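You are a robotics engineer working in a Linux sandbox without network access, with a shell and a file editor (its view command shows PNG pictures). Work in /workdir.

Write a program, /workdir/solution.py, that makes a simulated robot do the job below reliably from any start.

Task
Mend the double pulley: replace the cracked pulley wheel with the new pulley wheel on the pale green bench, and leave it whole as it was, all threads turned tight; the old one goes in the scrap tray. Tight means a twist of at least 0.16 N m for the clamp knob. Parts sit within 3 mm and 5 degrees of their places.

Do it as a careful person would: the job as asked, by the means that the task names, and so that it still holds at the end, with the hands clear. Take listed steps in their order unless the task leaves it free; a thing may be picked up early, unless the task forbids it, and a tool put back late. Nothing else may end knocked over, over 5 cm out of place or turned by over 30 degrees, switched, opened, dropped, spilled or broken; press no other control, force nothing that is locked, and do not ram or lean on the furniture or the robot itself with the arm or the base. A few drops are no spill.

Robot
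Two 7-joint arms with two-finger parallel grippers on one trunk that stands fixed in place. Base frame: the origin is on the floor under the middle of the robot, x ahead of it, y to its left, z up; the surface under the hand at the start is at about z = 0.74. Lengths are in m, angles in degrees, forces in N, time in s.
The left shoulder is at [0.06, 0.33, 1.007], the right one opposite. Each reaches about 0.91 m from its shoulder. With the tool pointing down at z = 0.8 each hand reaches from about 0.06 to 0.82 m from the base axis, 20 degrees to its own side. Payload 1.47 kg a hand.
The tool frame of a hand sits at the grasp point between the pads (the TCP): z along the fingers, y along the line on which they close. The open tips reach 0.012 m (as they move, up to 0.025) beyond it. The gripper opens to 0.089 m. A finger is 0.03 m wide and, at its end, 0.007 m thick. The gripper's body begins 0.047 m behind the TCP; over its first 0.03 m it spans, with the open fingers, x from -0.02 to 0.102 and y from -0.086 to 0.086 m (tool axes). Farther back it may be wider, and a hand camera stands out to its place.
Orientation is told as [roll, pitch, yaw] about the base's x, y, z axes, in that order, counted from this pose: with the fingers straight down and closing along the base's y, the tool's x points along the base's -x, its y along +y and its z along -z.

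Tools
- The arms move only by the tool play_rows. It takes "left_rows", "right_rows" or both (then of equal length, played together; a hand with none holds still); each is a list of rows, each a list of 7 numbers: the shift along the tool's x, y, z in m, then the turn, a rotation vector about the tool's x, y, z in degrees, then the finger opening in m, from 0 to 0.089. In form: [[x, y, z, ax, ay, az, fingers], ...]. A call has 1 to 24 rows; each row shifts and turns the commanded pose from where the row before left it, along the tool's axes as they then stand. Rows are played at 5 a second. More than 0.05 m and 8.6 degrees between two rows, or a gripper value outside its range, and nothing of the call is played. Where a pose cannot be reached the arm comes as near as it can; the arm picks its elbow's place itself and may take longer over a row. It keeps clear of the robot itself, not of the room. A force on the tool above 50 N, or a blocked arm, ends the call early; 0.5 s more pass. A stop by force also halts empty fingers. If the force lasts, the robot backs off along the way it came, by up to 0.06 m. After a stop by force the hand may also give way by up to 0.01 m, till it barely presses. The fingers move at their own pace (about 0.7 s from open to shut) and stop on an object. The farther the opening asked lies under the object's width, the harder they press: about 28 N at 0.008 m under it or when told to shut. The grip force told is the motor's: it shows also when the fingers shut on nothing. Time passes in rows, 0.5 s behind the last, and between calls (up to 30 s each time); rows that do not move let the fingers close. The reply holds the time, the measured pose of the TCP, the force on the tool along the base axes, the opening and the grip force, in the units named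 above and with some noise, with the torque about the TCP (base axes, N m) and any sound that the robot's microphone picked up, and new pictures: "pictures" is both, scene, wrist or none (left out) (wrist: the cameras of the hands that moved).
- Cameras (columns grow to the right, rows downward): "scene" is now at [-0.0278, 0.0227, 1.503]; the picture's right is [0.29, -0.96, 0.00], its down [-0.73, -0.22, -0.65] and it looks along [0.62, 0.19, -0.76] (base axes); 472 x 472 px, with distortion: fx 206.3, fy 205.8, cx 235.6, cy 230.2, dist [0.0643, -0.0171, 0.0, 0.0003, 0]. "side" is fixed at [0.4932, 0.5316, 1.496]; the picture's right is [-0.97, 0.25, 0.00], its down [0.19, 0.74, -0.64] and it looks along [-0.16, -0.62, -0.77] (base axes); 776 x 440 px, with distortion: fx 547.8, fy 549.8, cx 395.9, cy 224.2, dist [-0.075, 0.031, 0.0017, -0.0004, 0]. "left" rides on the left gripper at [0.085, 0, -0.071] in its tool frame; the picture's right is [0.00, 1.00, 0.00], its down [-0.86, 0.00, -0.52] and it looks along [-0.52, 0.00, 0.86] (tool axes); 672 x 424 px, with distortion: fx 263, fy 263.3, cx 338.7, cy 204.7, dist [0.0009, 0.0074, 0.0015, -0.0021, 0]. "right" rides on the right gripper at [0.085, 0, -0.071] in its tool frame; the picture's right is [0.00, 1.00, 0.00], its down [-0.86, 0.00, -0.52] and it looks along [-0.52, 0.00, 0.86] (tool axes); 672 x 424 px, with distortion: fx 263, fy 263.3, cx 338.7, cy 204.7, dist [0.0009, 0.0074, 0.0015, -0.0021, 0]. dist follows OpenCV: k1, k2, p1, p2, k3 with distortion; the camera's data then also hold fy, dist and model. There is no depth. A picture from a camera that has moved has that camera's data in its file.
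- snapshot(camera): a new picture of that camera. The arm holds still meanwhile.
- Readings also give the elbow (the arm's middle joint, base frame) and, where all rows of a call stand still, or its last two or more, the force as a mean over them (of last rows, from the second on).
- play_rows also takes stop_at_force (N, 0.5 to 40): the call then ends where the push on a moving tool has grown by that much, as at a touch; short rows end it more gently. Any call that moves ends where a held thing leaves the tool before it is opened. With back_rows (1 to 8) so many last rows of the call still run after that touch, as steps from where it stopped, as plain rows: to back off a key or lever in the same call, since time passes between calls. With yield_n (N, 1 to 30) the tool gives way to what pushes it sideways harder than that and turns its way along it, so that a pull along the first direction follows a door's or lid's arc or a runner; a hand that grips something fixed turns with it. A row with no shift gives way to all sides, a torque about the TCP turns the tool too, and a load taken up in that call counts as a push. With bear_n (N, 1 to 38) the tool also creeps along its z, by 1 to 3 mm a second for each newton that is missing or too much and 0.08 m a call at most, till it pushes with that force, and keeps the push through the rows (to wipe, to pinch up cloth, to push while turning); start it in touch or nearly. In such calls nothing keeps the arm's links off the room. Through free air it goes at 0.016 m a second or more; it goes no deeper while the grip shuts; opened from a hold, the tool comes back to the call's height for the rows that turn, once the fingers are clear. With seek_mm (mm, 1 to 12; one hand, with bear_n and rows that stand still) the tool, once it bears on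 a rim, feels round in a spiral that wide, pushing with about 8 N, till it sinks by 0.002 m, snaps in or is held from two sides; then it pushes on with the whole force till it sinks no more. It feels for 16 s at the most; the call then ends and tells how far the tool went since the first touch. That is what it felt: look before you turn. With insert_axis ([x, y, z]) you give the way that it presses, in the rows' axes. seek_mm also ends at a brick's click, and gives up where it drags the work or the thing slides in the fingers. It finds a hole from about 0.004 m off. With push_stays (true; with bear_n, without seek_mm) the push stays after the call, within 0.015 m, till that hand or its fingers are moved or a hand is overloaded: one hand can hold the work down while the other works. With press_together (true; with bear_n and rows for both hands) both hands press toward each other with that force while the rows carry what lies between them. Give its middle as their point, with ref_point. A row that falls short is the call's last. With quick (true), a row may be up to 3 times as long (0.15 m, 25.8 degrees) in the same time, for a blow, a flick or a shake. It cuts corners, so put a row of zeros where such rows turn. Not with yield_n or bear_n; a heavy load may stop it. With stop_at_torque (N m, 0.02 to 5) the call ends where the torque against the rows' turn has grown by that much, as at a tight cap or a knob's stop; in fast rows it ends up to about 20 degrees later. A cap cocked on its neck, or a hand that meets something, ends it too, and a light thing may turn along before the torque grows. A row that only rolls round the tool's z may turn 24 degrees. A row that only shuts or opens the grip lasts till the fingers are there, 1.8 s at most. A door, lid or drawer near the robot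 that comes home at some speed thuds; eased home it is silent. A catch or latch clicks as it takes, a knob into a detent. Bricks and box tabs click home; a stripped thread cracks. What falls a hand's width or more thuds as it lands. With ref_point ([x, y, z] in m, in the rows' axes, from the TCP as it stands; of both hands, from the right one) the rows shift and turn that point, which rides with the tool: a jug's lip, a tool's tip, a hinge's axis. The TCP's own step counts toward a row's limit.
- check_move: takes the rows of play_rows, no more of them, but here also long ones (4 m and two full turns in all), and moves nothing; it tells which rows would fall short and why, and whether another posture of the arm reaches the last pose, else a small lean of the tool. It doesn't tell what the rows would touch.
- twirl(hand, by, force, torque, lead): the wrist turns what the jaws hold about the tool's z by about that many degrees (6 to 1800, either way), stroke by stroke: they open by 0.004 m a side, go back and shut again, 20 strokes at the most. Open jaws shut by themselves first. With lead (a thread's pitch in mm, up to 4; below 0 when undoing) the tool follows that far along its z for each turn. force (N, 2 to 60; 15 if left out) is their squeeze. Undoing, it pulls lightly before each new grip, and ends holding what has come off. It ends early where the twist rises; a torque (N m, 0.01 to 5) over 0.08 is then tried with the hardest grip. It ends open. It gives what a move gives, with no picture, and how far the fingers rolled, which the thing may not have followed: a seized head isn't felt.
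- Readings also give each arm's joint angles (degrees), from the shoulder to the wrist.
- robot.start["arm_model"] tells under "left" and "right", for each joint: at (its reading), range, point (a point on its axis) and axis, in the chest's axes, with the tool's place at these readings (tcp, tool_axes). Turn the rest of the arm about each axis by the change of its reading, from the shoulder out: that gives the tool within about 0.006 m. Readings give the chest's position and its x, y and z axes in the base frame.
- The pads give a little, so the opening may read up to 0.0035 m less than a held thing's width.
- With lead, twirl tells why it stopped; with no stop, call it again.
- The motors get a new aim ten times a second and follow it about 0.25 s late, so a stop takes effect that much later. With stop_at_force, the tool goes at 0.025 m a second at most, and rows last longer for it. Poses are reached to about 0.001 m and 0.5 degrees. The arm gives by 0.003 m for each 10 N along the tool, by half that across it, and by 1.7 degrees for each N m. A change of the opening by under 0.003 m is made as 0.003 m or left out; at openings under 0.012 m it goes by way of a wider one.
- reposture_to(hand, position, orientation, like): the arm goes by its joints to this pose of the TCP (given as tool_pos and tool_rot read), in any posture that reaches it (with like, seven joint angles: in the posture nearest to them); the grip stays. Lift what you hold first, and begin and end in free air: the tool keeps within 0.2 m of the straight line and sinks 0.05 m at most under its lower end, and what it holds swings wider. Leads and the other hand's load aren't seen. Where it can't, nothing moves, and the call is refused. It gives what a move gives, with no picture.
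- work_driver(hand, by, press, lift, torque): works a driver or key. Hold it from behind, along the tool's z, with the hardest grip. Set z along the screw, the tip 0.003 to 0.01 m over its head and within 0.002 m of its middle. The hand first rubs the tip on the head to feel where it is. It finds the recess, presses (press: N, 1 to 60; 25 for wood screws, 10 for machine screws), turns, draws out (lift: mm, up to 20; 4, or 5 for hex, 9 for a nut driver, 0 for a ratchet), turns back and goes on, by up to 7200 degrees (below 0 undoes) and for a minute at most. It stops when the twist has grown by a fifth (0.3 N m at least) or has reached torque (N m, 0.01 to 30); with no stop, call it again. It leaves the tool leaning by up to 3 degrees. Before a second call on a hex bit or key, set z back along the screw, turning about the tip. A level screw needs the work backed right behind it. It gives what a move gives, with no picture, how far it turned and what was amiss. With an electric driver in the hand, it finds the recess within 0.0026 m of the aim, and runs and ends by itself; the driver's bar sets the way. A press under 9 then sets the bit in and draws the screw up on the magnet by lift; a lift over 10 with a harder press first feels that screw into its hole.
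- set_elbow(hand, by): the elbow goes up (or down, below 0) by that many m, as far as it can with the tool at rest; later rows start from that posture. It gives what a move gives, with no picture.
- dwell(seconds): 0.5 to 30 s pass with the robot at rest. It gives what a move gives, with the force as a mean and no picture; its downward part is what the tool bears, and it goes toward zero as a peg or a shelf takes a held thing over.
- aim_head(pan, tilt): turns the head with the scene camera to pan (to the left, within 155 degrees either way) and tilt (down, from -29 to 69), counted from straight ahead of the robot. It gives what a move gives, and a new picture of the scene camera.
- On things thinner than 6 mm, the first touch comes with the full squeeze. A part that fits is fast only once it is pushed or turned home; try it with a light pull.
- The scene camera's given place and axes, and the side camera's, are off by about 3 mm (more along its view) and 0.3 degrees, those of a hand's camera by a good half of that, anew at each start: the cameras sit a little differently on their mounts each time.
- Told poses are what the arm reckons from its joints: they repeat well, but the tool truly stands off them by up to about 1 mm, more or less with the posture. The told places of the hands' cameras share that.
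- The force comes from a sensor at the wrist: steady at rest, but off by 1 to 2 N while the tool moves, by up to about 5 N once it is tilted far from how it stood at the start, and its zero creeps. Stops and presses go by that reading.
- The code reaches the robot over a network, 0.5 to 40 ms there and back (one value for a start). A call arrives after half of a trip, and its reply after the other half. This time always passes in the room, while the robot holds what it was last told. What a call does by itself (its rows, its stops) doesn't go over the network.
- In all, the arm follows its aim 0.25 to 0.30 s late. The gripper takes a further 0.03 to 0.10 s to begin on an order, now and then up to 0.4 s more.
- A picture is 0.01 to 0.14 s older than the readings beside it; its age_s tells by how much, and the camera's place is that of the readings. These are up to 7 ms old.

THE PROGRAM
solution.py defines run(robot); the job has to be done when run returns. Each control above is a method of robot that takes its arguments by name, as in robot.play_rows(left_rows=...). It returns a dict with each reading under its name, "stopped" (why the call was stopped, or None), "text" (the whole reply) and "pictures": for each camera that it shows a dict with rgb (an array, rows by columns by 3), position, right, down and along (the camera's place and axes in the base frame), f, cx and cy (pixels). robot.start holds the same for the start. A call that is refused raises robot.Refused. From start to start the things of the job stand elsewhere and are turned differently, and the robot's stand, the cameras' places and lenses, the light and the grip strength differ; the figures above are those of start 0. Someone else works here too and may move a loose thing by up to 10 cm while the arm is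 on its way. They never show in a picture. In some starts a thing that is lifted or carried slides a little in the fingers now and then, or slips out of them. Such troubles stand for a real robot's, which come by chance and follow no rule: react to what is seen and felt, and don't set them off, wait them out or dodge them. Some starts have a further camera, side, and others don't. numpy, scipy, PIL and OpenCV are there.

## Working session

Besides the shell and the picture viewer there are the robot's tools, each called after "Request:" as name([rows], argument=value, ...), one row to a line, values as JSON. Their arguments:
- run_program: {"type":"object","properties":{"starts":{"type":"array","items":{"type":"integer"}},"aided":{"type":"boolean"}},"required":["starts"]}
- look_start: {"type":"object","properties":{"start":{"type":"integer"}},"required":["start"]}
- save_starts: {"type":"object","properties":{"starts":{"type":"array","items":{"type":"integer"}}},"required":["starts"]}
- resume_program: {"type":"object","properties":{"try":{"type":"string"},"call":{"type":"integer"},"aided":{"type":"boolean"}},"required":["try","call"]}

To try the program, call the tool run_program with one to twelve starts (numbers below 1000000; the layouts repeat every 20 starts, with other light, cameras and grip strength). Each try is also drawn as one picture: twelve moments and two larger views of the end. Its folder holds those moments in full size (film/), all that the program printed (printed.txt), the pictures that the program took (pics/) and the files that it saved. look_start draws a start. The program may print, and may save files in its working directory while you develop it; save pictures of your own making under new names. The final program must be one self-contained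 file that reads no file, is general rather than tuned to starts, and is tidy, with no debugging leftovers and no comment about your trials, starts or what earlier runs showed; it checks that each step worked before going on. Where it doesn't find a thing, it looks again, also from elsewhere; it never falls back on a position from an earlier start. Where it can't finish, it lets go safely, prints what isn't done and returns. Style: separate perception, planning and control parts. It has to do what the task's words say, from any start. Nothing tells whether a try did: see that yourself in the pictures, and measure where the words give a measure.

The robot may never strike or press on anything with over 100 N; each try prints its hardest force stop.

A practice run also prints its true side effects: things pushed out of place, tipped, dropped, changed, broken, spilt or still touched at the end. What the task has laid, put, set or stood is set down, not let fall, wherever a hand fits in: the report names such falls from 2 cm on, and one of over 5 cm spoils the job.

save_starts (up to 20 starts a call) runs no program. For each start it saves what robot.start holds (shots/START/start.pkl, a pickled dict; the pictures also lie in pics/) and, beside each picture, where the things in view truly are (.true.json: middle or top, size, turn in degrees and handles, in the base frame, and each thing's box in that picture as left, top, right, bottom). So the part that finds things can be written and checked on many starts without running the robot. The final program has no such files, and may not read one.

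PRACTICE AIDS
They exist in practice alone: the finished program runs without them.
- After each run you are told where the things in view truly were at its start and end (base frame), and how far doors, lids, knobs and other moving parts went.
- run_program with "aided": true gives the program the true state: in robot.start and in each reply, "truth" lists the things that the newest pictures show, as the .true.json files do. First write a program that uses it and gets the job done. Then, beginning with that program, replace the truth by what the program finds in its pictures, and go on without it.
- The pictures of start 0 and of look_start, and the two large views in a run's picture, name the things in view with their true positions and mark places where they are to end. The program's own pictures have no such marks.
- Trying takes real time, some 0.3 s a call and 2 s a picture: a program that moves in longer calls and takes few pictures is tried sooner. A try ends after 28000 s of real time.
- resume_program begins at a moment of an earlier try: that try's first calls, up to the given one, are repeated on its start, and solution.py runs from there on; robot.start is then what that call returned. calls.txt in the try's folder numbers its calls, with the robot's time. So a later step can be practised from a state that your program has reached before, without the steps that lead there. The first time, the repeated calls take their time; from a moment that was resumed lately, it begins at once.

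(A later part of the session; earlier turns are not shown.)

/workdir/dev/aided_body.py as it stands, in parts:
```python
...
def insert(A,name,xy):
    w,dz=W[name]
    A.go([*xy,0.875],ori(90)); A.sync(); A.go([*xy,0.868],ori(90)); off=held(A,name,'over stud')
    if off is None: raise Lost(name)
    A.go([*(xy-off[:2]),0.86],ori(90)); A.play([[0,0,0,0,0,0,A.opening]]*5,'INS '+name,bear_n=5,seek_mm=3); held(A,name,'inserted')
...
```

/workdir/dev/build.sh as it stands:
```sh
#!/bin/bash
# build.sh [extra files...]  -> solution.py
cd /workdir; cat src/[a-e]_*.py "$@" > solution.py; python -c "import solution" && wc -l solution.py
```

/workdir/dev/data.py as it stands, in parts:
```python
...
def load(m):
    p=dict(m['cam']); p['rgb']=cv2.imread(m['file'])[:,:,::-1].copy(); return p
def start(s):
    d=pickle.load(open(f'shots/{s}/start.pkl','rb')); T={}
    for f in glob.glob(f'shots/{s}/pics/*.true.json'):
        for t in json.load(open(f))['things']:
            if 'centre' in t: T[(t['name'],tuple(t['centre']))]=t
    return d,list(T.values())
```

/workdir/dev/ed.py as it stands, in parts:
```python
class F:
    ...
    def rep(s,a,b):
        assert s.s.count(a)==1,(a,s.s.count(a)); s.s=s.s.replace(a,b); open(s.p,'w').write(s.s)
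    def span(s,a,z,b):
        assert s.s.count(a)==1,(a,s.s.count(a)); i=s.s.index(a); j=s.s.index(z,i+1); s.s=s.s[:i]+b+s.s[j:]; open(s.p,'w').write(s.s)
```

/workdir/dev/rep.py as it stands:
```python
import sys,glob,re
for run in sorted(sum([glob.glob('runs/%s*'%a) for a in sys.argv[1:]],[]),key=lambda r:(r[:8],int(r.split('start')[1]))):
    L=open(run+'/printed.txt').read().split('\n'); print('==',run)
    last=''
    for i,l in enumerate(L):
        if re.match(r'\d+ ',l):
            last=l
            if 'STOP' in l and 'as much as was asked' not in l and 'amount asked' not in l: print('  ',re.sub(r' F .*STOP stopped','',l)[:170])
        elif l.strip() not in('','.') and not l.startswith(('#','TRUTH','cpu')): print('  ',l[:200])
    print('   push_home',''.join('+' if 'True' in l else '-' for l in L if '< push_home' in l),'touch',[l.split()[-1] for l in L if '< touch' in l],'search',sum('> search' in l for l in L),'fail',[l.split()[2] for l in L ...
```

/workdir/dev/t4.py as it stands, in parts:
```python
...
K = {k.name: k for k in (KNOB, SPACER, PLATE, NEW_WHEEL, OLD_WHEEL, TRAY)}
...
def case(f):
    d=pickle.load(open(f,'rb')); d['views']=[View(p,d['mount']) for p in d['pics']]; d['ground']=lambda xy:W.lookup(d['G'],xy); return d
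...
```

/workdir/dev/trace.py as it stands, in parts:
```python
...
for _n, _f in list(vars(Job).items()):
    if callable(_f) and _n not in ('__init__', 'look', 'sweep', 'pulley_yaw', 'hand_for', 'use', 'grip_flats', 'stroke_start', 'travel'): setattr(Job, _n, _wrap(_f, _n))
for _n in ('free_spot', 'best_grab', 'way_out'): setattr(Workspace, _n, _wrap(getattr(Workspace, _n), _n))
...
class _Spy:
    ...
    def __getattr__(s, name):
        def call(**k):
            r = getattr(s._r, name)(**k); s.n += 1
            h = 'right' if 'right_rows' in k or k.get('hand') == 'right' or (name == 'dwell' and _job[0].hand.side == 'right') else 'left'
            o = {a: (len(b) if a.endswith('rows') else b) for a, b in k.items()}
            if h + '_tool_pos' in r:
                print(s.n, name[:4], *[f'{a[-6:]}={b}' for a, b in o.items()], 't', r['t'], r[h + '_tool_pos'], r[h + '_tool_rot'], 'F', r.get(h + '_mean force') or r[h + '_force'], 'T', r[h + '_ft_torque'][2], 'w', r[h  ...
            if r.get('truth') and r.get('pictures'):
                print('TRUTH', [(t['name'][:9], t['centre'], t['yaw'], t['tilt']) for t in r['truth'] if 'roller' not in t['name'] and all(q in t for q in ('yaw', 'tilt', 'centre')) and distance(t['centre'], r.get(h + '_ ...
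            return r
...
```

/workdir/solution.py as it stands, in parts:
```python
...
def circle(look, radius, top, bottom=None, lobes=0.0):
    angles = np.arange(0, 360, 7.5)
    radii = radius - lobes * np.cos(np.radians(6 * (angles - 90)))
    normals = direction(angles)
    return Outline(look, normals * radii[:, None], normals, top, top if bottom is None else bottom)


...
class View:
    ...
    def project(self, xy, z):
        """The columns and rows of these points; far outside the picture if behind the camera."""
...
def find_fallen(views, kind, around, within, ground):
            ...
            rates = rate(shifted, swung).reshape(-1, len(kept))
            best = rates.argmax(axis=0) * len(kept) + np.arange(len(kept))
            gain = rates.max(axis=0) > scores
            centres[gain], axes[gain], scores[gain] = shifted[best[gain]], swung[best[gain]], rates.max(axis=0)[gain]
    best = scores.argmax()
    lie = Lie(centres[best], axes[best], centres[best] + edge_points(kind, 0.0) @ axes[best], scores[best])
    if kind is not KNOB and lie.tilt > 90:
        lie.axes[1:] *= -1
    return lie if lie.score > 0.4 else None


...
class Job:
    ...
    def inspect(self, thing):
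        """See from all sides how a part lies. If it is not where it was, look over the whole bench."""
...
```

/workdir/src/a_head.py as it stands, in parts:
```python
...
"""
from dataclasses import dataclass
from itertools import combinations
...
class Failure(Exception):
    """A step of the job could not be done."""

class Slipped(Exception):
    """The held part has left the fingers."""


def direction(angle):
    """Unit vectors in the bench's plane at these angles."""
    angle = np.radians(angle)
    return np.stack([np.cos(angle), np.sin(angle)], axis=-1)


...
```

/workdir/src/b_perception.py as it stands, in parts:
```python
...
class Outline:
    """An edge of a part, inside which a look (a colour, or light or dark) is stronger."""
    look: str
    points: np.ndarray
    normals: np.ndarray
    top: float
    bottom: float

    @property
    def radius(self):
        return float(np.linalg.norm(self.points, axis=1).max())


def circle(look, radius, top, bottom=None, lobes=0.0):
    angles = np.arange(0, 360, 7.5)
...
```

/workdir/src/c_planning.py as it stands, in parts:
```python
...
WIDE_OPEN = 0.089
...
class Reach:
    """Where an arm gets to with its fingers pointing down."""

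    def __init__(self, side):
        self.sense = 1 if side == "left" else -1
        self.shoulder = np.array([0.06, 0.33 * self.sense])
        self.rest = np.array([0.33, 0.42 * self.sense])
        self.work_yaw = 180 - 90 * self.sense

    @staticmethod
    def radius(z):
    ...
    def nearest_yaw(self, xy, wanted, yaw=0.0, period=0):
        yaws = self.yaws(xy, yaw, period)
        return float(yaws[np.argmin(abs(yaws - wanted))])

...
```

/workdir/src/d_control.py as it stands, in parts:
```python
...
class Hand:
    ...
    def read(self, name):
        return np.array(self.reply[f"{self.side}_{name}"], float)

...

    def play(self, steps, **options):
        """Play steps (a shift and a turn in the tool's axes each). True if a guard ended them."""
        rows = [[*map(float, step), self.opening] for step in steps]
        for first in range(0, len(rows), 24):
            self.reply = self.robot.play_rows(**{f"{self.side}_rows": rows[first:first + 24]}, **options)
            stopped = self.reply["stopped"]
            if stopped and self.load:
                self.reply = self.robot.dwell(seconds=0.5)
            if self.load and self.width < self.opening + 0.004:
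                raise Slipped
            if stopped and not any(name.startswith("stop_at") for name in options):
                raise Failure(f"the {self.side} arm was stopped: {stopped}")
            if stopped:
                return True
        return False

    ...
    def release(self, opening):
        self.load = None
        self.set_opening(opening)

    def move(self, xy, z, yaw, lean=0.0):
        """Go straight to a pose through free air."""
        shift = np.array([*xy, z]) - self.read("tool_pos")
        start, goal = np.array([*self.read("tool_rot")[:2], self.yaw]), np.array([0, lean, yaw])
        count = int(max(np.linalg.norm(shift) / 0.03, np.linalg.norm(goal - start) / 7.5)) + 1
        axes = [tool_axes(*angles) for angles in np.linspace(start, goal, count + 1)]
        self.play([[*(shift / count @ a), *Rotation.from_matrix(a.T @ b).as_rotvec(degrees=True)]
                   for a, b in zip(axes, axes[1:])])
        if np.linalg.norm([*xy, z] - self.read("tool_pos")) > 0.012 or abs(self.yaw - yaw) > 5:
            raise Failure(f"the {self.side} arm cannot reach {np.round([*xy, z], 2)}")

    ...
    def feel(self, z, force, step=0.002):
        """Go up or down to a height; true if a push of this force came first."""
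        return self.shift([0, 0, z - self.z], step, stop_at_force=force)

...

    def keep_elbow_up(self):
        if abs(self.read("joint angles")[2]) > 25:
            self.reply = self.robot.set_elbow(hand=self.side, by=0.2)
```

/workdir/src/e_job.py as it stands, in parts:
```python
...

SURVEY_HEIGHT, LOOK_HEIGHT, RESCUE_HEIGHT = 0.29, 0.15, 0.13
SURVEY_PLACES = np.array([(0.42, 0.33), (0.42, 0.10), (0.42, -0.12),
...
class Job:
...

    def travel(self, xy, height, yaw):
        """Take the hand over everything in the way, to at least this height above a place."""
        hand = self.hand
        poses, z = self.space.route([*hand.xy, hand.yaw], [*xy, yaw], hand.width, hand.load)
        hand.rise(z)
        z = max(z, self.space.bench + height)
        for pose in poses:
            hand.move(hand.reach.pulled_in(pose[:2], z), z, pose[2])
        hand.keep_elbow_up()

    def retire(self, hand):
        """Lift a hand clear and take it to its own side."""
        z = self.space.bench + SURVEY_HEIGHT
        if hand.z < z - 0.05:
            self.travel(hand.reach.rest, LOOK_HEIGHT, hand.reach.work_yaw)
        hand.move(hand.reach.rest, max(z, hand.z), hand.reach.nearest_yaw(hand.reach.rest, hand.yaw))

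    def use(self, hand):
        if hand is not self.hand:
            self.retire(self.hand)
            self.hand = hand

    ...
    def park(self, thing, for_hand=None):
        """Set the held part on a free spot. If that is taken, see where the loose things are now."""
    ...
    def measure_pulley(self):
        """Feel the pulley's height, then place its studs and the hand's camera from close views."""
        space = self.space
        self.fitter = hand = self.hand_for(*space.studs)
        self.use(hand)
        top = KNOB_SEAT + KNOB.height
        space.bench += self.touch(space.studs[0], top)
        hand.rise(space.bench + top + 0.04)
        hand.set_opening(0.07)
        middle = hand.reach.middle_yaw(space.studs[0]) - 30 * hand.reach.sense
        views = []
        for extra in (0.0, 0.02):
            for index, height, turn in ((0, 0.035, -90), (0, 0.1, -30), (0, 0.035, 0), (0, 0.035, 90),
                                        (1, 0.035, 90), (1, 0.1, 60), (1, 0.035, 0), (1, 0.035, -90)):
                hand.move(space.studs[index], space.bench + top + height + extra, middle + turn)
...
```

```bash
cd /workdir && grep -E '^[0-9]+ ' runs/024_start53/printed.txt | awk '{n=$1; match($0,/J \[[^]]*\]/); j=substr($0,RSTART,RLENGTH); printf "%s%s %s | ", n, ($2=="set_"?"E":""), j}' | fold -w 220; echo; sed -n 163,168p runs/024_start53/calls.txt | cut -c1-900; python - <<'E'
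import pickle,glob
f=sorted(glob.glob('shots/*/start.pkl'))[0]
d=pickle.load(open(f,'rb'))
print(d['arm_model']['left'])
E
```

```text
1 J [-30, -133] | 2 J [-40, -140] | 3 J [-40, -140] | 4 J [-32, -142] | 5 J [-32, -142] | 6 J [-27, -135] | 7 J [-27, -135] | 8 J [-42, -68] | 9E J [-32, -64] | 10 J [-32, -64] | 11 J [-32, -65] | 12 J [-31, -65] | 13 J 
[-31, -65] | 14 J [-31, -65] | 15 J [-19, -127] | 16 J [-19, -127] | 17 J [-30, -68] | 18 J [-29, -68] | 19 J [-34, -43] | 20 J [-34, -43] | 21 J [-50, 40] | 22 J [-50, 40] | 23 J [-53, 34] | 24 J [-53, 34] | 25 J [-53, 
10] | 26 J [-53, 10] | 27 J [-39, -50] | 28 J [-39, -49] | 29 J [-26, -134] | 30 J [-26, -134] | 31 J [-26, -130] | 32E J [-26, -130] | 33 J [-26, -130] | 34 J [-26, -130] | 35 J [-25, -130] | 36 J [-25, -130] | 37 J [-2
5, -130] | 38 J [-58, 34] | 39 J [-57, 34] | 40 J [-24, -130] | 41 J [-25, -130] | 42 J [-57, 35] | 43 J [-57, 35] | 44 J [-26, -130] | 45 J [-26, -130] | 46 J [-57, 35] | 47 J [-57, 35] | 48 J [-24, -130] | 49 J [-24, -
129] | 50 J [-57, 35] | 51 J [-57, 35] | 52 J [-25, -130] | 53 J [-25, -130] | 54 J [-57, 35] | 55 J [-57, 35] | 56 J [-25, -130] | 57 J [-25, -130] | 58 J [-57, 35] | 59 J [-57, 35] | 60 J [-25, -130] | 61 J [-25, -130]
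 | 62 J [-57, 36] | 63 J [-57, 36] | 64 J [-23, -129] | 65 J [-23, -129] | 66 J [-56, 36] | 67 J [-56, 36] | 68 J [-24, -129] | 69 J [-24, -130] | 70 J [-56, 36] | 71 J [-56, 36] | 72 J [-23, -129] | 73 J [-23, -129] | 7
4 J [-56, 36] | 75 J [-56, 36] | 76 J [-23, -129] | 77 J [-23, -129] | 78 J [-56, 36] | 79 J [-56, 36] | 80 J [-56, 36] | 81 J [-56, 36] | 82 J [-56, 36] | 83 J [-56, 36] | 84 J [-23, -128] | 85 J [-23, -128] | 86 J [-56
, 37] | 87 J [-56, 37] | 88 J [-22, -128] | 89 J [-22, -128] | 90 J [-55, 37] | 91 J [-57, 38] | 92 J [-57, 38] | 93 J [-105, 45] | 94E J [-112, 50] | 95 J [-112, 71] | 96 J [-122, 80] | 97 J [-125, 82] | 98 J [-125, 82]
 | 99 J [-125, 82] | 100 J [-108, 70] | 101 J [-107, 47] | 102 J [-107, -77] | 103 J [-107, -84] | 104E J [-126, -94] | 105 J [-126, -94] | 106 J [-124, -92] | 107 J [-121, -89] | 108 J [-121, -89] | 109 J [-121, -89] | 
110 J [-121, -89] | 111 J [-121, -89] | 112 J [-120, 92] | 113 J [-120, 92] | 114 J [-99, -79] | 115 J [-100, -79] | 116 J [-120, 92] | 117 J [-120, 92] | 118 J [-100, -79] | 119 J [-100, -79] | 120 J [-119, 92] | 121 J 
[-119, 92] | 122 J [-99, -79] | 123 J [-100, -79] | 124 J [-119, 92] | 125 J [-119, 92] | 126 J [-99, -79] | 127 J [-99, -79] | 128 J [-118, 92] | 129 J [-118, 92] | 130 J [-99, -79] | 131 J [-99, -79] | 132 J [-118, 92]
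 | 133 J [-118, 92] | 134 J [-99, -79] | 135 J [-99, -79] | 136 J [-118, 92] | 137 J [-118, 92] | 138 J [-98, -79] | 139 J [-98, -79] | 140 J [-117, 92] | 141 J [-117, 92] | 142 J [-98, -79] | 143 J [-98, -79] | 144 J [-
118, 92] | 145 J [-118, 92] | 146 J [-98, -79] | 147 J [-98, -79] | 148 J [-117, 93] | 149 J [-117, 92] | 150 J [-98, -79] | 151 J [-98, -79] | 152 J [-117, 93] | 153 J [-117, 93] | 154 J [-117, 93] | 155 J [-117, 93] | 
156 J [-98, -79] | 157 J [-98, -78] | 158 J [-117, 93] | 159 J [-116, 93] | 160 J [-98, -79] | 161 J [-98, -79] | 162 J [-117, 93] | 163 J [-115, 92] | 164 J [-115, 92] | 165 J [-92, 105] | 166 J [-92, 105] | 
163 273.2 s play_rows
164 274.5 s play_rows
165 275.8 s play_rows
166 277.2 s play_rows
{'at': [62.64, -27.21, -23.84, 117.9, -10.68, 87.35, -138.28], 'range': [[-175.0, 175.0], [-116.0, 118.0], [-175.0, 175.0], [-3.0, 181.0], [-175.0, 175.0], [-95.0, 178.0], [-175.0, 175.0]], 'point': [[0.06, 0.33, 0.0], [0.06, 0.33, 0.0], [-0.0016, 0.449, 0.2606], [0.0369, 0.4208, 0.2825], [0.3046, 0.2016, 0.3426], [0.3046, 0.2016, 0.3426], [0.3614, 0.1511, 0.2456]], 'axis': [[0.0, 0.0, -1.0], [0.8881, 0.4596, 0.0], [0.2101, -0.406, -0.8894], [0.6471, 0.7397, -0.1848], [-0.746, 0.6643, 0.0466], [0.665, 0.7468, 0.0003], [0.0001, -0.0004, 1.0]], 'slides': [False, False, False, False, False, False, False], 'tcp': [0.3614, 0.1512, 0.0958], 'tool_axes': [[-1.0, -0.0007, 0.0001], [-0.0007, 1.0, 0.0004], [-0.0001, 0.0004, -1.0]]}
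```

```bash
cd /workdir && for r in runs/0{12,22,23,24}_*; do echo -n "$r: "; grep -E '^[0-9]+ ' $r/printed.txt | grep -o 'J \[[-0-9]*' | cut -d[ -f2 | sort -n | sed -n '1p;$p' | tr '\n' ' '; echo "set_elbow $(grep -cE '^[0-9]+ set_' $r/printed.txt) short $(grep -c SHORT $r/printed.txt)"; done
```

```text
runs/012_start16: -42 23 set_elbow 4 short 4
runs/012_start2: -66 23 set_elbow 2 short 2
runs/022_start46: -143 29 set_elbow 24 short 24
runs/022_start47: -52 36 set_elbow 19 short 19
runs/023_start48: -48 28 set_elbow 16 short 16
runs/023_start49: -51 38 set_elbow 23 short 23
runs/023_start50: -68 54 set_elbow 32 short 32
runs/023_start51: -55 4 set_elbow 4 short 4
runs/023_start52: -19 30 set_elbow 1 short 1
runs/024_start50: -113 43 set_elbow 35 short 35
runs/024_start53: -126 -19 set_elbow 4 short 6
runs/024_start54: -62 23 set_elbow 22 short 22
runs/024_start55: -27 44 set_elbow 5 short 5
```

```bash
cd /workdir && grep -nE '^(9[0-9]|10[0-5]) ' runs/024_start53/printed.txt | cut -c1-200; grep -E '^[0-9]+ ' runs/022_start46/printed.txt | awk '{match($0,/J \[[^,]*/); j=substr($0,RSTART+3,RLENGTH-3); if (j<-75 && p>=-75) {print prev; print $0}; p=j; prev=$0}' | cut -c1-200 | head -20;  grep -E '^[0-9]+ ' runs/024_start50/printed.txt | awk '{match($0,/J \[[^,]*/); j=substr($0,RSTART+3,RLENGTH-3)+0; if (j<-75 && p>=-75) {print prev; print $0}; p=j; prev=$0}' | cut -c1-200 | head; ls dev; ls runs/024_start53
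```

```text
145:90 play t_rows=8 t 153.6 [0.5202, 0.0699, 0.8434] [-0.1, 0.3, -150.5] F [-0.2, -0.2, 0.1] T -0.01 w 0.0276 J [-55, 37]  
146:91 play t_rows=8 _force=7 t 155.7 [0.5194, 0.0704, 0.8597] [0.0, 0.2, -150.7] F [-0.1, -0.1, -0.4] T -0.01 w 0.0276 J [-57, 38]  
152:92 play t_rows=1 t 157.0 [0.5197, 0.0702, 0.8667] [-0.1, 0.2, -150.7] F [0.0, 0.2, -0.4] T 0.0 w 0.0276 J [-57, 38]  
153:93 play t_rows=5 t 158.6 [0.4157, 0.134, 0.8674] [-0.1, 0.2, -149.8] F [-0.6, -0.7, 0.1] T 0.0 w 0.0276 J [-105, 45]  
154:94 set_ hand=left by=0.2 t 159.5 [0.4159, 0.1334, 0.8678] [-0.1, 0.3, -149.9] F [-0.1, 0.0, -0.1] T 0.0 w 0.0276 J [-112, 50]  SHORT
155:95 play t_rows=2 t 160.6 [0.4158, 0.1342, 0.8139] [-0.2, -0.1, -149.9] F [-0.3, -0.1, -0.3] T 0.0 w 0.0276 J [-112, 71]  
156:96 play t_rows=9 _force=5 t 163.0 [0.4156, 0.134, 0.7804] [-0.2, -0.1, -149.9] F [-0.1, -0.2, 0.0] T 0.0 w 0.0276 J [-122, 80]  
157:97 play t_rows=10 _force=3 t 165.1 [0.416, 0.1341, 0.7687] [-0.2, -0.1, -149.9] F [-0.2, 0.0, 0.3] T 0.0 w 0.0276 J [-125, 82] STOP stopped in row 8 (left hand): the force on the tool changed by a
158:98 dwel econds=0.5 t 166.1 [0.4159, 0.1341, 0.7687] [-0.2, -0.1, -149.9] F [-0.17, -0.1, 0.1] T 0.0 w 0.0276 J [-125, 82]  
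159:99 play t_rows=2 t 167.3 [0.4159, 0.1341, 0.7687] [-0.2, -0.1, -149.9] F [-0.28, -0.1, 0.02] T 0.0 w 0.0395 J [-125, 82]  
160:100 play t_rows=5 t 168.8 [0.4163, 0.134, 0.8189] [-0.1, -0.1, -149.9] F [-0.3, -0.1, -0.1] T 0.0 w 0.0395 J [-108, 70]  
166:101 play t_rows=4 t 170.4 [0.416, 0.1341, 0.8667] [-0.2, 0.0, -149.9] F [0.1, -0.3, -0.1] T -0.01 w 0.0395 J [-107, 47]  
167:102 play t_rows=24 t 175.7 [0.5163, -0.0038, 0.8666] [0.0, 0.2, 35.1] F [-0.1, -0.1, 0.1] T 0.0 w 0.0395 J [-107, -77]  
168:103 play t_rows=1 t 176.5 [0.5201, -0.01, 0.8667] [-0.1, 0.2, 28.0] F [-0.2, 0.0, -0.1] T 0.0 w 0.0395 J [-107, -84]  
169:104 set_ hand=left by=0.2 t 177.6 [0.5203, -0.0098, 0.8672] [-0.1, 0.1, 28.0] F [-0.3, -0.2, -0.1] T 0.0 w 0.0395 J [-126, -94]  SHORT
170:105 play t_rows=2 t 178.8 [0.5204, -0.0099, 0.8673] [-0.1, 0.1, 28.0] F [-0.29, -0.14, -0.09] T 0.0 w 0.0437 J [-126, -94]  

1 play t_rows=11 t 3.1 [0.3289, -0.4208, 1.0339] [0.1, -0.1, -40.1] F [0.3, 0.2, -0.1] T 0.0 w 0.0887 J [-30, -134]  
10 play t_rows=2 t 24.4 [0.4683, 0.0915, 0.952] [-0.2, 0.3, 89.8] F [-0.07, 0.07, 0.12] T -0.01 w 0.0 J [-85, -70]  
11 play t_rows=3 t 25.6 [0.4683, 0.0915, 0.8734] [0.1, -0.4, 89.8] F [0.0, -0.4, 0.3] T 0.01 w 0.0 J [-69, -77]  
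24 play t_rows=1 ctures=wrist t 46.8 [0.4686, 0.1714, 0.8621] [-0.1, 0.3, -150.4] F [0.07, -0.13, 0.03] T 0.0 w 0.07 J [-88, 20]  
25 play t_rows=4 t 48.2 [0.469, 0.1721, 0.9273] [-0.1, 0.0, 179.7] F [0.3, -0.1, 0.3] T 0.01 w 0.07 J [-100, -3]  
28 play t_rows=1 ctures=wrist t 52.3 [0.4686, 0.1706, 0.8612] [0.3, -0.1, 119.6] F [0.09, 0.11, 0.1] T 0.0 w 0.07 J [-78, -53]  
29 play t_rows=12 t 55.4 [0.4686, 0.1716, 0.8613] [-0.1, -0.1, 29.7] F [0.0, -0.1, 0.1] T 0.0 w 0.07 J [-62, -135]  
41 play t_rows=2 t 69.5 [0.4697, 0.1707, 0.8351] [0.4, -0.1, -151.2] F [0.76, 0.03, -0.25] T -0.01 w 0.0435 J [-85, 12]  
42 play t_rows=8 t 71.6 [0.4701, 0.1699, 0.8358] [-0.2, -0.2, 28.2] F [-0.1, 0.4, 0.0] T 0.0 w 0.0435 J [-60, -142]  
45 play t_rows=2 t 76.3 [0.4702, 0.1706, 0.8362] [0.1, 0.2, -151.4] F [-0.11, 0.15, 0.26] T 0.0 w 0.0435 J [-85, 13]  
46 play t_rows=8 t 78.5 [0.4702, 0.1702, 0.8358] [-0.2, -0.1, 28.4] F [-0.1, 0.1, -0.1] T 0.0 w 0.0435 J [-60, -142]  
49 play t_rows=2 t 83.2 [0.4704, 0.1707, 0.8369] [0.5, 0.1, -151.2] F [-0.02, 0.11, 0.13] T -0.01 w 0.0435 J [-85, 13]  
50 play t_rows=8 t 85.3 [0.4701, 0.1704, 0.837] [-0.4, -0.1, 28.2] F [-0.2, 0.4, -0.1] T -0.01 w 0.0435 J [-58, -141]  
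53 play t_rows=2 t 89.8 [0.4702, 0.1706, 0.8379] [0.1, 0.4, -151.3] F [0.04, 0.11, 0.07] T 0.0 w 0.0435 J [-85, 13]  
54 play t_rows=8 t 92.0 [0.4697, 0.1711, 0.8375] [-0.3, 0.0, 28.3] F [0.2, 0.1, 0.2] T 0.0 w 0.0435 J [-60, -141]  
57 play t_rows=2 t 96.7 [0.4704, 0.1708, 0.8384] [0.6, 0.3, -151.5] F [-0.02, -0.04, 0.12] T 0.0 w 0.0435 J [-85, 13]  
58 play t_rows=8 t 98.9 [0.4698, 0.1707, 0.8387] [-0.1, -0.1, 28.2] F [-0.1, -0.5, 0.4] T 0.0 w 0.0435 J [-60, -141]  
61 play t_rows=2 t 103.3 [0.4701, 0.1706, 0.8395] [0.0, 0.2, -151.3] F [-0.04, 0.08, 0.18] T 0.0 w 0.0435 J [-85, 13]  
62 play t_rows=8 t 105.5 [0.4698, 0.171, 0.8394] [-0.5, -0.1, 28.2] F [0.2, 0.3, 0.4] T 0.0 w 0.0435 J [-60, -141]  
514 play t_rows=3 t 940.0 [0.416, 0.2341, 0.8685] [-0.3, 0.0, 105.2] F [0.0, 0.0, -0.2] T 0.0 w 0.028 J [-19, -55]  
515 play t_rows=9 t 942.3 [0.4158, 0.234, 0.8683] [0.3, 59.8, 105.2] F [0.3, 0.1, 0.6] T -0.02 w 0.028 J [-82, -132]  
a.png
aided_body.py
b.png
build.sh
col.py
data.py
ed.py
lib0.py
mont.py
mounts.pkl
rec.py
rect.py
rep.py
rep0.sh
show.py
side0.png
side1.png
slide.py
src_v1
state41.pkl
summ.py
t1.py
t2.py
t3.py
t4.py
t5.py
trace.py
x1.py
x2.py
x3.py
x4.py
calls.txt
film
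film.png
map.png
pics
printed.txt
solution.py
```

```bash
cd /workdir && python - <<'E'
import re,glob,numpy as np
for r in sorted(glob.glob('runs/02[234]_*')):
    rows=[]
    for l in open(r+'/printed.txt'):
        m=re.match(r'(\d+) (\w+) .*? t [\d.]+ \[([^\]]*)\] \[([^\]]*)\].*J \[(-?\d+), (-?\d+)\]',l)
        if m: rows.append((int(m[1]),m[2],np.array(eval(m[3])),np.array(eval(m[4])),int(m[5]),int(m[6])))
    print(r)
    print('  elbow:',' '.join(f"{a[4]}>{b[4]}" for a,b in zip(rows,rows[1:]) if b[1]=='set_'))
    for a,b in zip(rows,rows[1:]):
        if abs(b[4])>62 and abs(a[4])<=62 and abs(b[4]-a[4])>30 and b[1]!='set_': print('  jump',b[0],a[2],a[3],a[4],'->',b[2],b[3],b[4])
E
```

```text
runs/022_start46
  elbow: -93>-85 -59>-59 -116>-143 -119>-132 -107>-107 -95>-121 -122>-136 -66>-33 -41>-41 -31>-30 -31>-31 -47>-31 -39>-39 -32>-32 -47>-47 -51>-51 -40>-40 -27>-27 -43>-19 -27>-27 26>26 28>28 29>29 -30>-25
  jump 8 [ 0.4195 -0.1198  1.029 ] [ 0.2  0.5 -0.3] -60 -> [0.4683 0.0918 0.952 ] [-0.2  0.3 89.9] -93
runs/022_start47
  elbow: -44>-44 -36>-8 -26>-26 -42>-41 -38>-38 -32>-20 -40>-14 -29>-29 -28>-28 -35>-35 -28>-27 -44>-44 -34>-17 -28>-28 -36>-36 -28>-28 -47>-12 36>36 -52>-13
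runs/023_start48
  elbow: 28>9 -29>-10 -29>-29 -32>-32 -27>-8 -32>-32 -31>-31 -34>-34 -31>-31 -43>-43 -39>-39 -28>-18 -34>-34 -42>-20 -30>-18 -27>-27
runs/023_start49
  elbow: -43>-43 -49>-23 -29>-9 38>30 -32>-31 -30>-10 -32>-32 -31>-31 -27>-27 -41>-41 -37>-17 -27>-27 -31>-31 -32>-32 -30>-30 -27>-27 -41>-41 -29>-29 -44>-44 -28>-28 -27>-27 -38>-38 -33>-9
runs/023_start50
  elbow: -49>-36 -32>-32 -62>-33 -68>-58 -42>-18 26>26 28>28 34>34 29>29 30>30 31>31 29>29 30>30 26>26 41>41 49>49 37>37 32>32 39>39 54>37 45>45 39>39 40>40 40>40 31>32 37>37 37>37 29>29 36>36 51>26 31>31 26>26
  jump 38 [0.5199 0.17   0.8341] [ 0.4 -0.2 29.7] -31 -> [0.5202 0.1704 0.8347] [ 1.000e-01 -2.000e-01 -1.506e+02] -63
  jump 42 [0.5199 0.1701 0.8352] [ 0.2 -0.2 29.3] -32 -> [0.5202 0.1705 0.8358] [   0.     0.  -150.4] -63
  jump 46 [0.5198 0.1702 0.8358] [ 0.2 -0.2 29.5] -31 -> [0.5202 0.1704 0.8366] [ 1.000e-01 -1.000e-01 -1.507e+02] -63
  jump 50 [0.5197 0.1702 0.8368] [ 0.2 -0.2 29.3] -30 -> [0.5206 0.1707 0.8378] [ 0.000e+00 -1.000e-01 -1.505e+02] -63
runs/023_start51
  elbow: -50>-50 -52>-24 -35>-35 -27>-18
runs/023_start52
  elbow: 30>30
runs/024_start50
  elbow: -49>-36 -30>-30 -63>-35 -71>-64 -48>-36 -31>-31 -31>-31 -32>-18 -31>-13 29>29 28>28 34>34 31>31 28>28 32>32 43>43 26>26 26>26 37>37 29>29 26>12 -33>-33 -26>-26 -36>-25 -30>-30 -30>-30 -32>-32 -48>-48 -57>-57 -61>-28 -26>-26 -31>-31 -35>-13 -25>-25 -26>-18
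  jump 41 [0.5206 0.1707 0.8344] [ 0.   0.1 28.3] -32 -> [0.5196 0.1699 0.8349] [-1.000e-01 -1.000e-01 -1.515e+02] -63
  jump 45 [0.5204 0.1705 0.8353] [ 0.2  0.2 28.3] -32 -> [0.5197 0.1702 0.8359] [ 1.000e-01 -1.000e-01 -1.514e+02] -63
  jump 515 [0.416  0.2341 0.8685] [ -0.3   0.  105.2] -19 -> [0.4158 0.234  0.8683] [  0.3  59.8 105.2] -82
runs/024_start53
  elbow: -42>-32 -26>-26 -105>-112 -107>-126
  jump 93 [0.5197 0.0702 0.8667] [-1.000e-01  2.000e-01 -1.507e+02] -57 -> [0.4157 0.134  0.8674] [-1.000e-01  2.000e-01 -1.498e+02] -105
runs/024_start54
  elbow: -30>-31 -42>-24 -35>-35 -29>-29 -44>-44 -34>-25 -32>-27 -28>-16 -25>-17 -25>-18 -33>-20 -29>-29 -38>-38 -37>-37 -44>-44 -49>-49 -55>-47 -33>-33 -42>-42 -40>-40 -35>-26 -36>-15
runs/024_start55
  elbow: 26>26 41>32 26>26 34>34 28>28
```

```bash
cd /workdir && cat dev/ed.py && python - <<'E'
import sys; sys.path.insert(0,'dev'); from ed import F
F('a').rep('''class Slipped(Exception):''','''class OutOfReach(Failure):
    """A move has fallen short."""


class Slipped(Exception):''')
F('c').rep('''    """Where an arm gets to with its fingers pointing down."""
''','''    """Where an arm gets to with its fingers pointing down. Over the pivot, its upper arm is upright."""
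''')
F('c').rep('''        self.work_yaw = 180 - 90 * self.sense
''','''        self.pivot = self.shoulder + 0.46 * direction(-35 * self.sense)
        self.work_yaw = 180 - 90 * self.sense
''')
F('d').rep('''            raise Failure(f"the {self.side} arm cannot reach''','''            raise OutOfReach(f"the {self.side} arm cannot reach''')
F('d').rep('''    def keep_elbow_up(self):
        if abs(self.read("joint angles")[2]) > 25:
            self.reply = self.robot.set_elbow(hand=self.side, by=0.2)
''','''    def unwind(self):
        """Roll the upright upper arm back to the middle of its range; the shoulder makes up for it."""
        with suppress(self.robot.Refused):
            self.reply = self.robot.set_elbow(hand=self.side, by=0.2)
            swing, _, roll, *others = self.read("joint angles").tolist()
            self.reply = self.robot.reposture_to(
                hand=self.side, position=self.read("tool_pos").tolist(),
                orientation=self.read("tool_rot").tolist(), like=[swing + roll, 0, 0, *others])
''')
F('d').rep('''    def play(self, steps, **options):''','''    @property
    def wound(self):
        """Whether the upper arm has rolled so far that the shoulder may come to its stop."""
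        return abs(self.read("joint angles")[2]) > 50

    def play(self, steps, **options):''')
F('a').rep('from dataclasses','from contextlib import suppress\nfrom dataclasses')
F('e').rep('''    def travel(self, xy, height, yaw):
''','''    def cross(self, xy, height, yaw):
''')
F('e').rep('''        hand.keep_elbow_up()
''','''
    def unwind(self):
        reach = self.hand.reach
        self.cross(reach.pivot, PIVOT_HEIGHT, reach.nearest_yaw(reach.pivot, self.hand.yaw))
        self.hand.unwind()

    def travel(self, xy, height, yaw):
        """Cross to a place. If the arm is wound up or falls short, unwind it and set out again."""
        with suppress(OutOfReach):
            if not self.hand.wound:
                self.cross(xy, height, yaw)
            if not self.hand.wound:
                return
        self.unwind()
        self.cross(xy, height, yaw)
''')
F('e').rep('SURVEY_HEIGHT, LOOK_HEIGHT, RESCUE_HEIGHT = 0.29, 0.15, 0.13','SURVEY_HEIGHT, PIVOT_HEIGHT, LOOK_HEIGHT, RESCUE_HEIGHT = 0.29, 0.19, 0.15, 0.13')
F('e').rep('''        self.use(hand)
        top =''','''        self.use(hand)
        self.unwind()
        top =''')
E
sed -i "s/for i in (2, 6)\]/for i in (2, 6, 0, 1)]/; s/'stroke_start', 'travel')/'stroke_start', 'travel', 'cross')/" dev/trace.py; dev/build.sh dev/trace.py
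```

```text
class F:
    def __init__(s,k):
        import glob; s.p=glob.glob('/workdir/src/%s_*.py'%k)[0]; s.s=open(s.p).read()
    def rep(s,a,b):
        assert s.s.count(a)==1,(a,s.s.count(a)); s.s=s.s.replace(a,b); open(s.p,'w').write(s.s)
    def span(s,a,z,b):
        assert s.s.count(a)==1,(a,s.s.count(a)); i=s.s.index(a); j=s.s.index(z,i+1); s.s=s.s[:i]+b+s.s[j:]; open(s.p,'w').write(s.s)
1429 solution.py
```

Request:
run_program(starts=[53], aided=true)

```text
start 53: the program ran to its end; ended at 832 s after 511 calls; force stops 0; side effects: none; picture: runs/025_start53/film.png
truly, at the start (base frame, m): cover plate middle [0.52, 0.03, 0.802], turned -90.0 degrees; pulley wheel middle [0.52, 0.07, 0.779], turned -90.0 degrees; pulley wheel middle [0.449, 0.224, 0.749], turned 82.0 degrees; clamp knob middle [0.52, 0.07, 0.817], turned -90.0 degrees; clamp knob middle [0.52, -0.01, 0.817], turned -90.0 degrees; cracked pulley wheel middle [0.52, -0.01, 0.779], turned -90.0 degrees; scrap tray top [0.391, -0.097, 0.744], turned -77.0 degrees; scrap tray middle [0.391, -0.097, 0.755], turned -77.0 degrees; ribbed roller middle [0.402, -0.325, 0.768], turned -90.0 degrees; ribbed roller middle [0.48, -0.325, 0.768], turned -90.0 degrees; smooth roller middle [0.558, -0.325, 0.768], turned -90.0 degrees; knobbly roller middle [0.402, -0.395, 0.768], turned -90.0 degrees; knobbly roller middle [0.48, -0.395, 0.768], turned -90.0 degrees; leaflet middle [0.725, -0.03, 0.873], turned -86.0 degrees
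truly, at the end (base frame, m): cover plate middle [0.52, 0.03, 0.802], turned -90.0 degrees; pulley wheel middle [0.52, 0.07, 0.779], turned -90.0 degrees; pulley wheel middle [0.52, -0.01, 0.779], turned 79.0 degrees; clamp knob middle [0.52, 0.07, 0.817], turned 100.0 degrees; clamp knob middle [0.52, -0.01, 0.817], turned 100.0 degrees; cracked pulley wheel middle [0.39, -0.095, 0.753], turned -83.0 degrees; scrap tray top [0.391, -0.097, 0.744], turned -77.0 degrees; knobbly roller middle [0.402, -0.395, 0.768], turned -90.0 degrees; ribbed roller middle [0.402, -0.465, 0.768], turned -90.0 degrees; ribbed roller middle [0.402, -0.325, 0.768], turned -90.0 degrees; knobbly roller middle [0.48, -0.395, 0.768], turned -90.0 degrees; knobbly roller middle [0.48, -0.465, 0.768], turned -90.0 degrees; ribbed roller middle [0.48, -0.325, 0.768], turned -90.0 degrees; ribbed roller middle [0.558, -0.395, 0.768], turned -90.0 degrees; knobbly roller middle [0.558, -0.465, 0.768], turned -90.0 degrees; keeper rail middle [0.32, -0.63, 0.747], turned -92.0 degrees
truly, parts that move: light switch rocker turns from -7 (shut) to 7 (open) degrees: 7 at the start, 7 to 7 on the way, 7 at the end
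                                                                                                                                                                                                                                                                                                                                                                                                                                                                                                                                                                                                                                                                                                                                                                                                                                                                                                                                                                                                                                                                                                                                                                                                                                                                                                                                                                                                                                                                                                                                                                                                                                                                                                                                                                                                                                                                                                                                                                                                                                                                                                                                                                                                                                                                                                                                                                                                                                                                                                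                                                                                                  .
```

```bash
cd /workdir && python dev/rep.py 025; grep -nE -B3 -A1 '^[0-9]+ repo' runs/025_start53/printed.txt | cut -c1-330;  grep -c '> unwind' runs/025_start53/printed.txt; grep -E '^[0-9]+ ' runs/025_start53/printed.txt | awk '{match($0,/J \[[^,]*/); j=substr($0,RSTART+3,RLENGTH-3)+0; if (NR%3==0) printf "%s ", j}' | fold -w 220
```

```text
== runs/025_start53
   A clamp knob bears 0.23 N m, 0.2 mm from its seat.
   A clamp knob bears 0.24 N m, 0.1 mm from its seat.
   The pulley is mended.
   push_home +++++ touch ['0.0000', '-0.0005', '0.0002', '0.0001'] search 0 fail [] sag [0.5, 1.0, 0.0, 0.5, 1.5] tight ['0.22', '0.23']
45-# > unwind (.) 
46-8 play t_rows=8 t 21.6 [0.4367, 0.0657, 0.9302] [0.2, -0.1, 0.2] F [-0.3, -0.2, -0.1] T 0.0 w 0.0889 J [-30, -145, 66, 1]  
47-9 set_ hand=left by=0.2 t 22.4 [0.4368, 0.0659, 0.9302] [0.2, -0.1, 0.2] F [0.0, -0.1, 0.0] T 0.0 w 0.0889 J [-30, -145, 66, 1]  SHORT
48:10 repo hand=left sition=[0.4368, 0.0659, 0.9302] tation=[0.2, -0.1, 0.2] like=[35.099999999999994, 0, 0, 122.6, 0.0, 56.9, -144.7] t 23.9 [0.4367, 0.0659, 0.9302] [0.2, -0.1, 0.2] F [0.0, 0.1, 0.0] T 0.0 w 0.0889 J [-30, -145, 66, 1]  
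49-# > touch (.,[ 0.5163 -0.0093],0.0870) 
--
156-94 play t_rows=1 t 159.8 [0.5203, 0.0702, 0.8676] [0.1, -0.2, -150.1] F [-0.2, -0.1, -0.1] T -0.01 w 0.0276 J [-60, 37, 82, 32]  
157-95 play t_rows=4 t 161.2 [0.4363, 0.0659, 0.9296] [0.0, 0.0, -150.1] F [-0.2, -0.1, -0.5] T -0.01 w 0.0276 J [-89, 54, 121, 12]  
158-96 set_ hand=left by=0.2 t 162.1 [0.4368, 0.0657, 0.9299] [0.0, 0.0, -150.1] F [0.0, -0.3, -0.2] T 0.0 w 0.0276 J [-84, 60, 118, 5]  SHORT
159:97 repo hand=left sition=[0.4368, 0.0657, 0.9299] tation=[0.0, 0.0, -150.1] like=[33.7, 0, 0, 122.6, 5.9, 57.1, 60.4] t 164.5 [0.4369, 0.0657, 0.9295] [0.0, 0.0, -149.9] F [-0.1, -0.3, -0.4] T 0.0 w 0.0276 J [-41, 65, 76, 1]  
160-98 play t_rows=6 t 167.2 [0.4163, 0.1334, 0.792] [0.0, 0.0, -150.1] F [-0.4, -0.1, -0.3] T -0.01 w 0.0276 J [-40, 51, 69, 9]  
--
241-168 play t_rows=1 t 285.2 [0.5205, -0.009, 0.8667] [0.2, -0.1, -150.1] F [-0.6, 0.1, -0.3] T 0.0 w 0.0276 J [-52, 45, 79, 37]  
242-169 play t_rows=5 t 287.5 [0.4371, 0.065, 0.9313] [-0.4, -0.1, -149.7] F [-0.3, -0.3, -0.3] T 0.0 w 0.0276 J [-76, 62, 111, 4]  
243-170 set_ hand=left by=0.2 t 288.4 [0.4371, 0.065, 0.9313] [-0.4, -0.2, -149.6] F [-0.5, -0.4, -0.3] T 0.0 w 0.0276 J [-76, 62, 111, 4]  SHORT
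244:171 repo hand=left sition=[0.4371, 0.065, 0.9313] tation=[-0.4, -0.2, -149.6] like=[34.19999999999999, 0, 0, 121.9, 4.0, 57.7, 62.4] t 291.4 [0.4369, 0.0653, 0.9313] [-0.5, -0.1, -149.7] F [-0.5, -0.2, -0.3] T -0.01 w 0.0276 J [-16, 65, 51, 1]  
245-172 play t_rows=7 t 294.3 [0.5307, 0.2048, 0.828] [0.2, -0.2, -149.8] F [-0.4, -0.1, -0.1] T 0.0 w 0.0276 J [-22, 38, 36, 16]  
3
-40 -27 -30 -35 -35 -34 -32 -36 -57 -55 -27 -27 -26 -60 -26 -27 -60 -60 -27 -26 -59 -59 -27 -25 -59 -59 -26 -59 -27 -27 -60 -84 -41 -38 -43 -20 -19 -19 -18 -52 -52 -19 -18 -52 -52 -19 -18 -52 -52 -19 -19 -52 -51 -52 -17 
-52 -16 -20 -19 -1 0 0 6 6 6 4 4 5 5 5 5 5 10 7 7 8 9 -6 -6 -5 1 1 1 4 4 4 4 2 2 3 7 8 7 8 0 0 1 1 1 0 0 1 1 2 2 2 -14 13 -14 -15 -15 12 -15 14 -12 -13 -13 14 -14 13 -14 13 -15 15 -12 -13 -13 -14 10 11 11 12 12 6 2 2 2 3
 10 8 -11 19 -12 -10 19 18 -10 -11 -11 -11 20 -11 20 -12 -12 -12 19 -10 21 -11 -11 -11 17 17 18 18 19 11 11 -16 
```

```bash
cd /workdir && python - <<'E'
import sys; sys.path.insert(0,'dev'); from ed import F
F('e').rep('''        self.use(hand)
        self.unwind()
        top =''','''        self.use(hand)
        top =''')
F('d').rep('[2]) > 50','[2]) > 65')
F('e').span('''        """Set down or let go of what is still held''','''

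def run(robot)''','''        """Set down what is still held, on a free spot or else right below, and take the hand away."""
        hand = self.hand
        with suppress(Slipped):
            for _ in range(3):
                with suppress(Failure):
                    if hand.load:
                        self.park(hand.load)
            if hand.load:
                hand.feel(self.space.bench + 0.02, 3, step=0.004)
        hand.release(min(hand.width + 0.012, WIDE_OPEN))
        self.retire(hand)
''')
E
dev/build.sh; cat dev/t5.py; ls runs/*/case*.pkl | wc -l; nproc
```

```text
1377 solution.py
import sys; sys.path.insert(0,'dev')
from t4 import *
rows=[]
for a in sys.argv[1:]:
    r,c=a.split(':'); d=case(glob.glob('runs/%s*/case%02d.pkl'%(r,int(c)))[0]); k=K[d['kind']]
    lie=find_fallen(d['views'],k,d['around'],d['within'],d['ground']); row=[]
    T=[t for t in d['truth'] if t['name']==k.name.replace('new ','') and 'tilt' in t]
    ref=lie.centre if lie else np.append(d['around'],.75)
    for v in d['views'][:4]:
        u,w=map(float,v.project(ref[:2],ref[2])); z=2 if k is PLATE else 3
        M=np.float32([[z,0,150-z*u],[0,z,150-z*w]])
        im=cv2.warpAffine(v.picture['rgb'][:,:,::-1].copy(),M,(300,300)); m=cv2.warpAffine(v.looks[k.colour],M,(300,300))
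        cs,_=cv2.findContours((m>.5).astype(np.uint8),cv2.RETR_LIST,1); cv2.drawContours(im,cs,-1,(255,255,0),1)
        if lie:
            for p in np.array(v.project(lie.edges[:,:2],lie.edges[:,2])).T: cv2.circle(im,tuple(np.int32(M@[*p,1])),1,(255,255,255),-1)
        row.append(im[::-1,::-1])
    rows.append(np.hstack(row))
cv2.imwrite('dev/a.png',np.vstack(rows))
217
2
```

```bash
cd /workdir && cat dev/t4.py; cat > dev/t6.py <<'E'
import sys; sys.path.insert(0,'dev')
from t4 import *
import solution, inspect
src=inspect.getsource(solution.find_fallen).replace('lie.score > 0.4','lie.score > -9'); exec(src, solution.__dict__)
ff=solution.find_fallen
res={}
for f in sorted(glob.glob('runs/02[34]*/case*.pkl')):
    d=case(f); k=K[d['kind']]
    lie=ff(d['views'],k,d['around'],d['within'],d['ground'])
    if lie is None: continue
    g=lambda xy: np.where(np.linalg.norm(xy-lie.centre[:2],axis=-1)<k.length/2+.03,1.1,d['ground'](xy))
    l2=ff(d['views'],k,d['around'],d['within'],g)
    res.setdefault(k.name,[]).append((round(float(lie.score),2),round(float(l2.score),2) if l2 else None))
for k,v in res.items(): print(k,v)
E
timeout 560 python dev/t6.py
```

```text
import sys,time,glob,pickle
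exec(open('src/a_head.py').read()+open('src/b_perception.py').read()+open('src/c_planning.py').read())
np.set_printoptions(precision=1,suppress=True,linewidth=200)
K = {k.name: k for k in (KNOB, SPACER, PLATE, NEW_WHEEL, OLD_WHEEL, TRAY)}
W=Workspace(); t0=time.time(); n=0; good=[]
def case(f):
    d=pickle.load(open(f,'rb')); d['views']=[View(p,d['mount']) for p in d['pics']]; d['ground']=lambda xy:W.lookup(d['G'],xy); return d
if __name__=='__main__':
  for f in sorted(sum([glob.glob('runs/%s*/case*.pkl'%a) for a in sys.argv[1:]],[])):
    d=case(f); k=K[d['kind']]; n+=1
    lie=find_fallen(d['views'],k,d['around'],d['within'],d['ground'])
    T=[t for t in d['truth'] if t['name']==k.name.replace('new ','') and 'tilt' in t]
    if not lie: print(f[5:-4],k.name,'None',[(t['centre'],t['tilt']) for t in T]); continue
    t=min(T,key=lambda t:np.linalg.norm(lie.centre-t['centre']),default=None)
    if t is None: print(f[5:-4],k.name,'no truth',lie.centre*1e3,'%.0f %.2f'%(lie.tilt,lie.score)); continue
    tt=t['tilt'] if k is KNOB else min(t['tilt'],180-t['tilt']); e=(lie.centre-t['centre'])*1e3
    if np.linalg.norm(e)>3 or abs(tt-lie.tilt)>9: print(f[5:-4],k.name,e,'tilt %.0f/%.0f s%.2f'%(lie.tilt,tt,lie.score),t['centre'])
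    else: good.append('%.0f:%.0f'%(tt,lie.score*100))
  print(n,'good',*good,'s each',(time.time()-t0)/n)
cover plate [(0.65, None), (0.68, 0.26), (0.44, 0.12), (0.54, None), (0.68, None), (0.59, 0.17), (0.63, 0.11)]
clamp knob [(0.89, 0.14), (0.87, None), (0.88, None), (0.89, None), (0.88, 0.08), (0.91, 0.03), (0.86, 0.04), (0.87, 0.05), (0.89, 0.03), (0.89, None)]
brass spacer [(0.52, 0.3), (0.51, 0.3), (0.68, 0.08), (0.68, 0.08), (0.73, None), (0.7, 0.08), (0.68, 0.07), (0.67, None), (0.67, 0.06), (0.62, 0.09), (0.67, None), (0.67, 0.08), (0.66, 0.07), (0.67, 0.05), (0.66, 0.04), (0.67, 0.05), (0.66, 0.09), (0.67, 0.07), (0.66, None), (0.88, 0.09), (0.73, 0.29), (0.78, 0.25), (0.78, 0.12), (0.77, 0.13), (0.81, 0.08), (0.8, 0.07), (0.77, 0.13), (0.77, 0.11), (0.81, 0.07), (0.76, 0.12), (0.67, 0.11), (0.41, 0.29), (0.77, 0.09), (0.79, 0.09), (0.78, None), (0.79, 0.11)]
cracked pulley wheel [(0.62, 0.18), (0.59, 0.17), (0.6, 0.18), (0.55, 0.16), (0.57, 0.17), (0.61, 0.16), (0.62, 0.17), (0.61, 0.16), (0.6, 0.17)]
new pulley wheel [(0.59, 0.46), (0.67, 0.46), (0.59, 0.47), (0.72, 0.44), (0.7, 0.46), (0.75, 0.47), (0.61, 0.53)]
```

```bash
cd /workdir && cat > dev/t7.py <<'E'
import sys; sys.path.insert(0,'dev')
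from t4 import *
import solution, inspect
src=inspect.getsource(solution.find_fallen).replace('lie.score > 0.4','lie.score > -9'); exec(src, solution.__dict__)
ff=solution.find_fallen
for f in sorted(glob.glob('runs/02[34]*/case*.pkl')):
    if pickle.load(open(f,'rb'))['kind']!='new pulley wheel': continue
    d=case(f); k=K[d['kind']]
    lie=ff(d['views'],k,d['around'],d['within'],d['ground'])
    if lie is None: continue
    g=lambda xy: np.where(np.linalg.norm(xy-lie.centre[:2],axis=-1)<k.length/2+.03,1.1,d['ground'](xy))
    l2=ff(d['views'],k,d['around'],d['within'],g)
    print(f,lie.centre*1e3,round(lie.score,2),l2.centre*1e3,round(l2.tilt),round(l2.score,2),[(t['name'][:7],t['centre']) for t in d['truth'] if 'centre' in t and t['name'][:5] in('pulle','scrap')])
E
python dev/t7.py
```

```text
runs/024_start50/case06.pkl [547.5 304.7 747.2] 0.59 [381.5 366.1 807.2] 49 0.46 [('pulley ', [0.52, 0.17, 0.779]), ('pulley ', [0.547, 0.305, 0.749])]
runs/024_start54/case03.pkl [360.8 263.1 747. ] 0.67 [246.4 344.6 767.6] 88 0.46 [('pulley ', [0.47, 0.12, 0.779]), ('pulley ', [0.361, 0.264, 0.749])]
runs/024_start54/case04.pkl [336.1 257.1 746.9] 0.59 [248.3 342.7 767.8] 87 0.47 [('pulley ', [0.47, 0.12, 0.779]), ('pulley ', [0.337, 0.258, 0.749])]
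runs/024_start54/case05.pkl [336.6 259.  746.9] 0.72 [249.1 342.5 768.3] 82 0.44 [('pulley ', [0.47, 0.12, 0.779]), ('pulley ', [0.337, 0.26, 0.749])]
runs/024_start54/case06.pkl [332.  256.2 746.9] 0.7 [238.8 343.4 767.9] 84 0.46 [('pulley ', [0.47, 0.12, 0.779]), ('pulley ', [0.332, 0.257, 0.749])]
runs/024_start54/case07.pkl [332.2 257.1 746.9] 0.75 [232.9 342.9 768.1] 83 0.47 [('pulley ', [0.47, 0.12, 0.779]), ('pulley ', [0.333, 0.258, 0.749])]
runs/024_start55/case05.pkl [344.  280.5 747.5] 0.61 [267.3 111.5 775.1] 51 0.53 [('pulley ', [0.52, 0.17, 0.779]), ('pulley ', [0.344, 0.281, 0.749]), ('scrap t', [0.393, -0.024, 0.755])]
```

```bash
cd /workdir && cat > dev/t8.py <<'E'
import sys; sys.path.insert(0,'dev')
from t4 import *
import solution, inspect
src=inspect.getsource(solution.find_fallen).replace('lie.score > 0.4','lie.score > -9'); exec(src, solution.__dict__)
ff=solution.find_fallen
rows=[]
for f in ['runs/024_start50/case06.pkl','runs/024_start54/case03.pkl','runs/024_start55/case05.pkl']:
    d=case(f); k=K[d['kind']]
    l1=ff(d['views'],k,d['around'],d['within'],d['ground'])
    g=lambda xy: np.where(np.linalg.norm(xy-l1.centre[:2],axis=-1)<k.length/2+.03,1.1,d['ground'](xy))
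    lie=ff(d['views'],k,d['around'],d['within'],g); row=[]
    for v in d['views'][:4]:
        im=v.picture['rgb'][:,:,::-1].copy()
        for p in np.array(v.project(lie.edges[:,:2],lie.edges[:,2])).T: cv2.circle(im,tuple(np.int32(p)),1,(0,0,255),-1)
        row.append(cv2.resize(im,None,fx=.6,fy=.6,interpolation=cv2.INTER_AREA))
    rows.append(np.hstack(row))
cv2.imwrite('dev/a.png',np.vstack(rows))
E
python dev/t8.py
```

```text
(no output)
```

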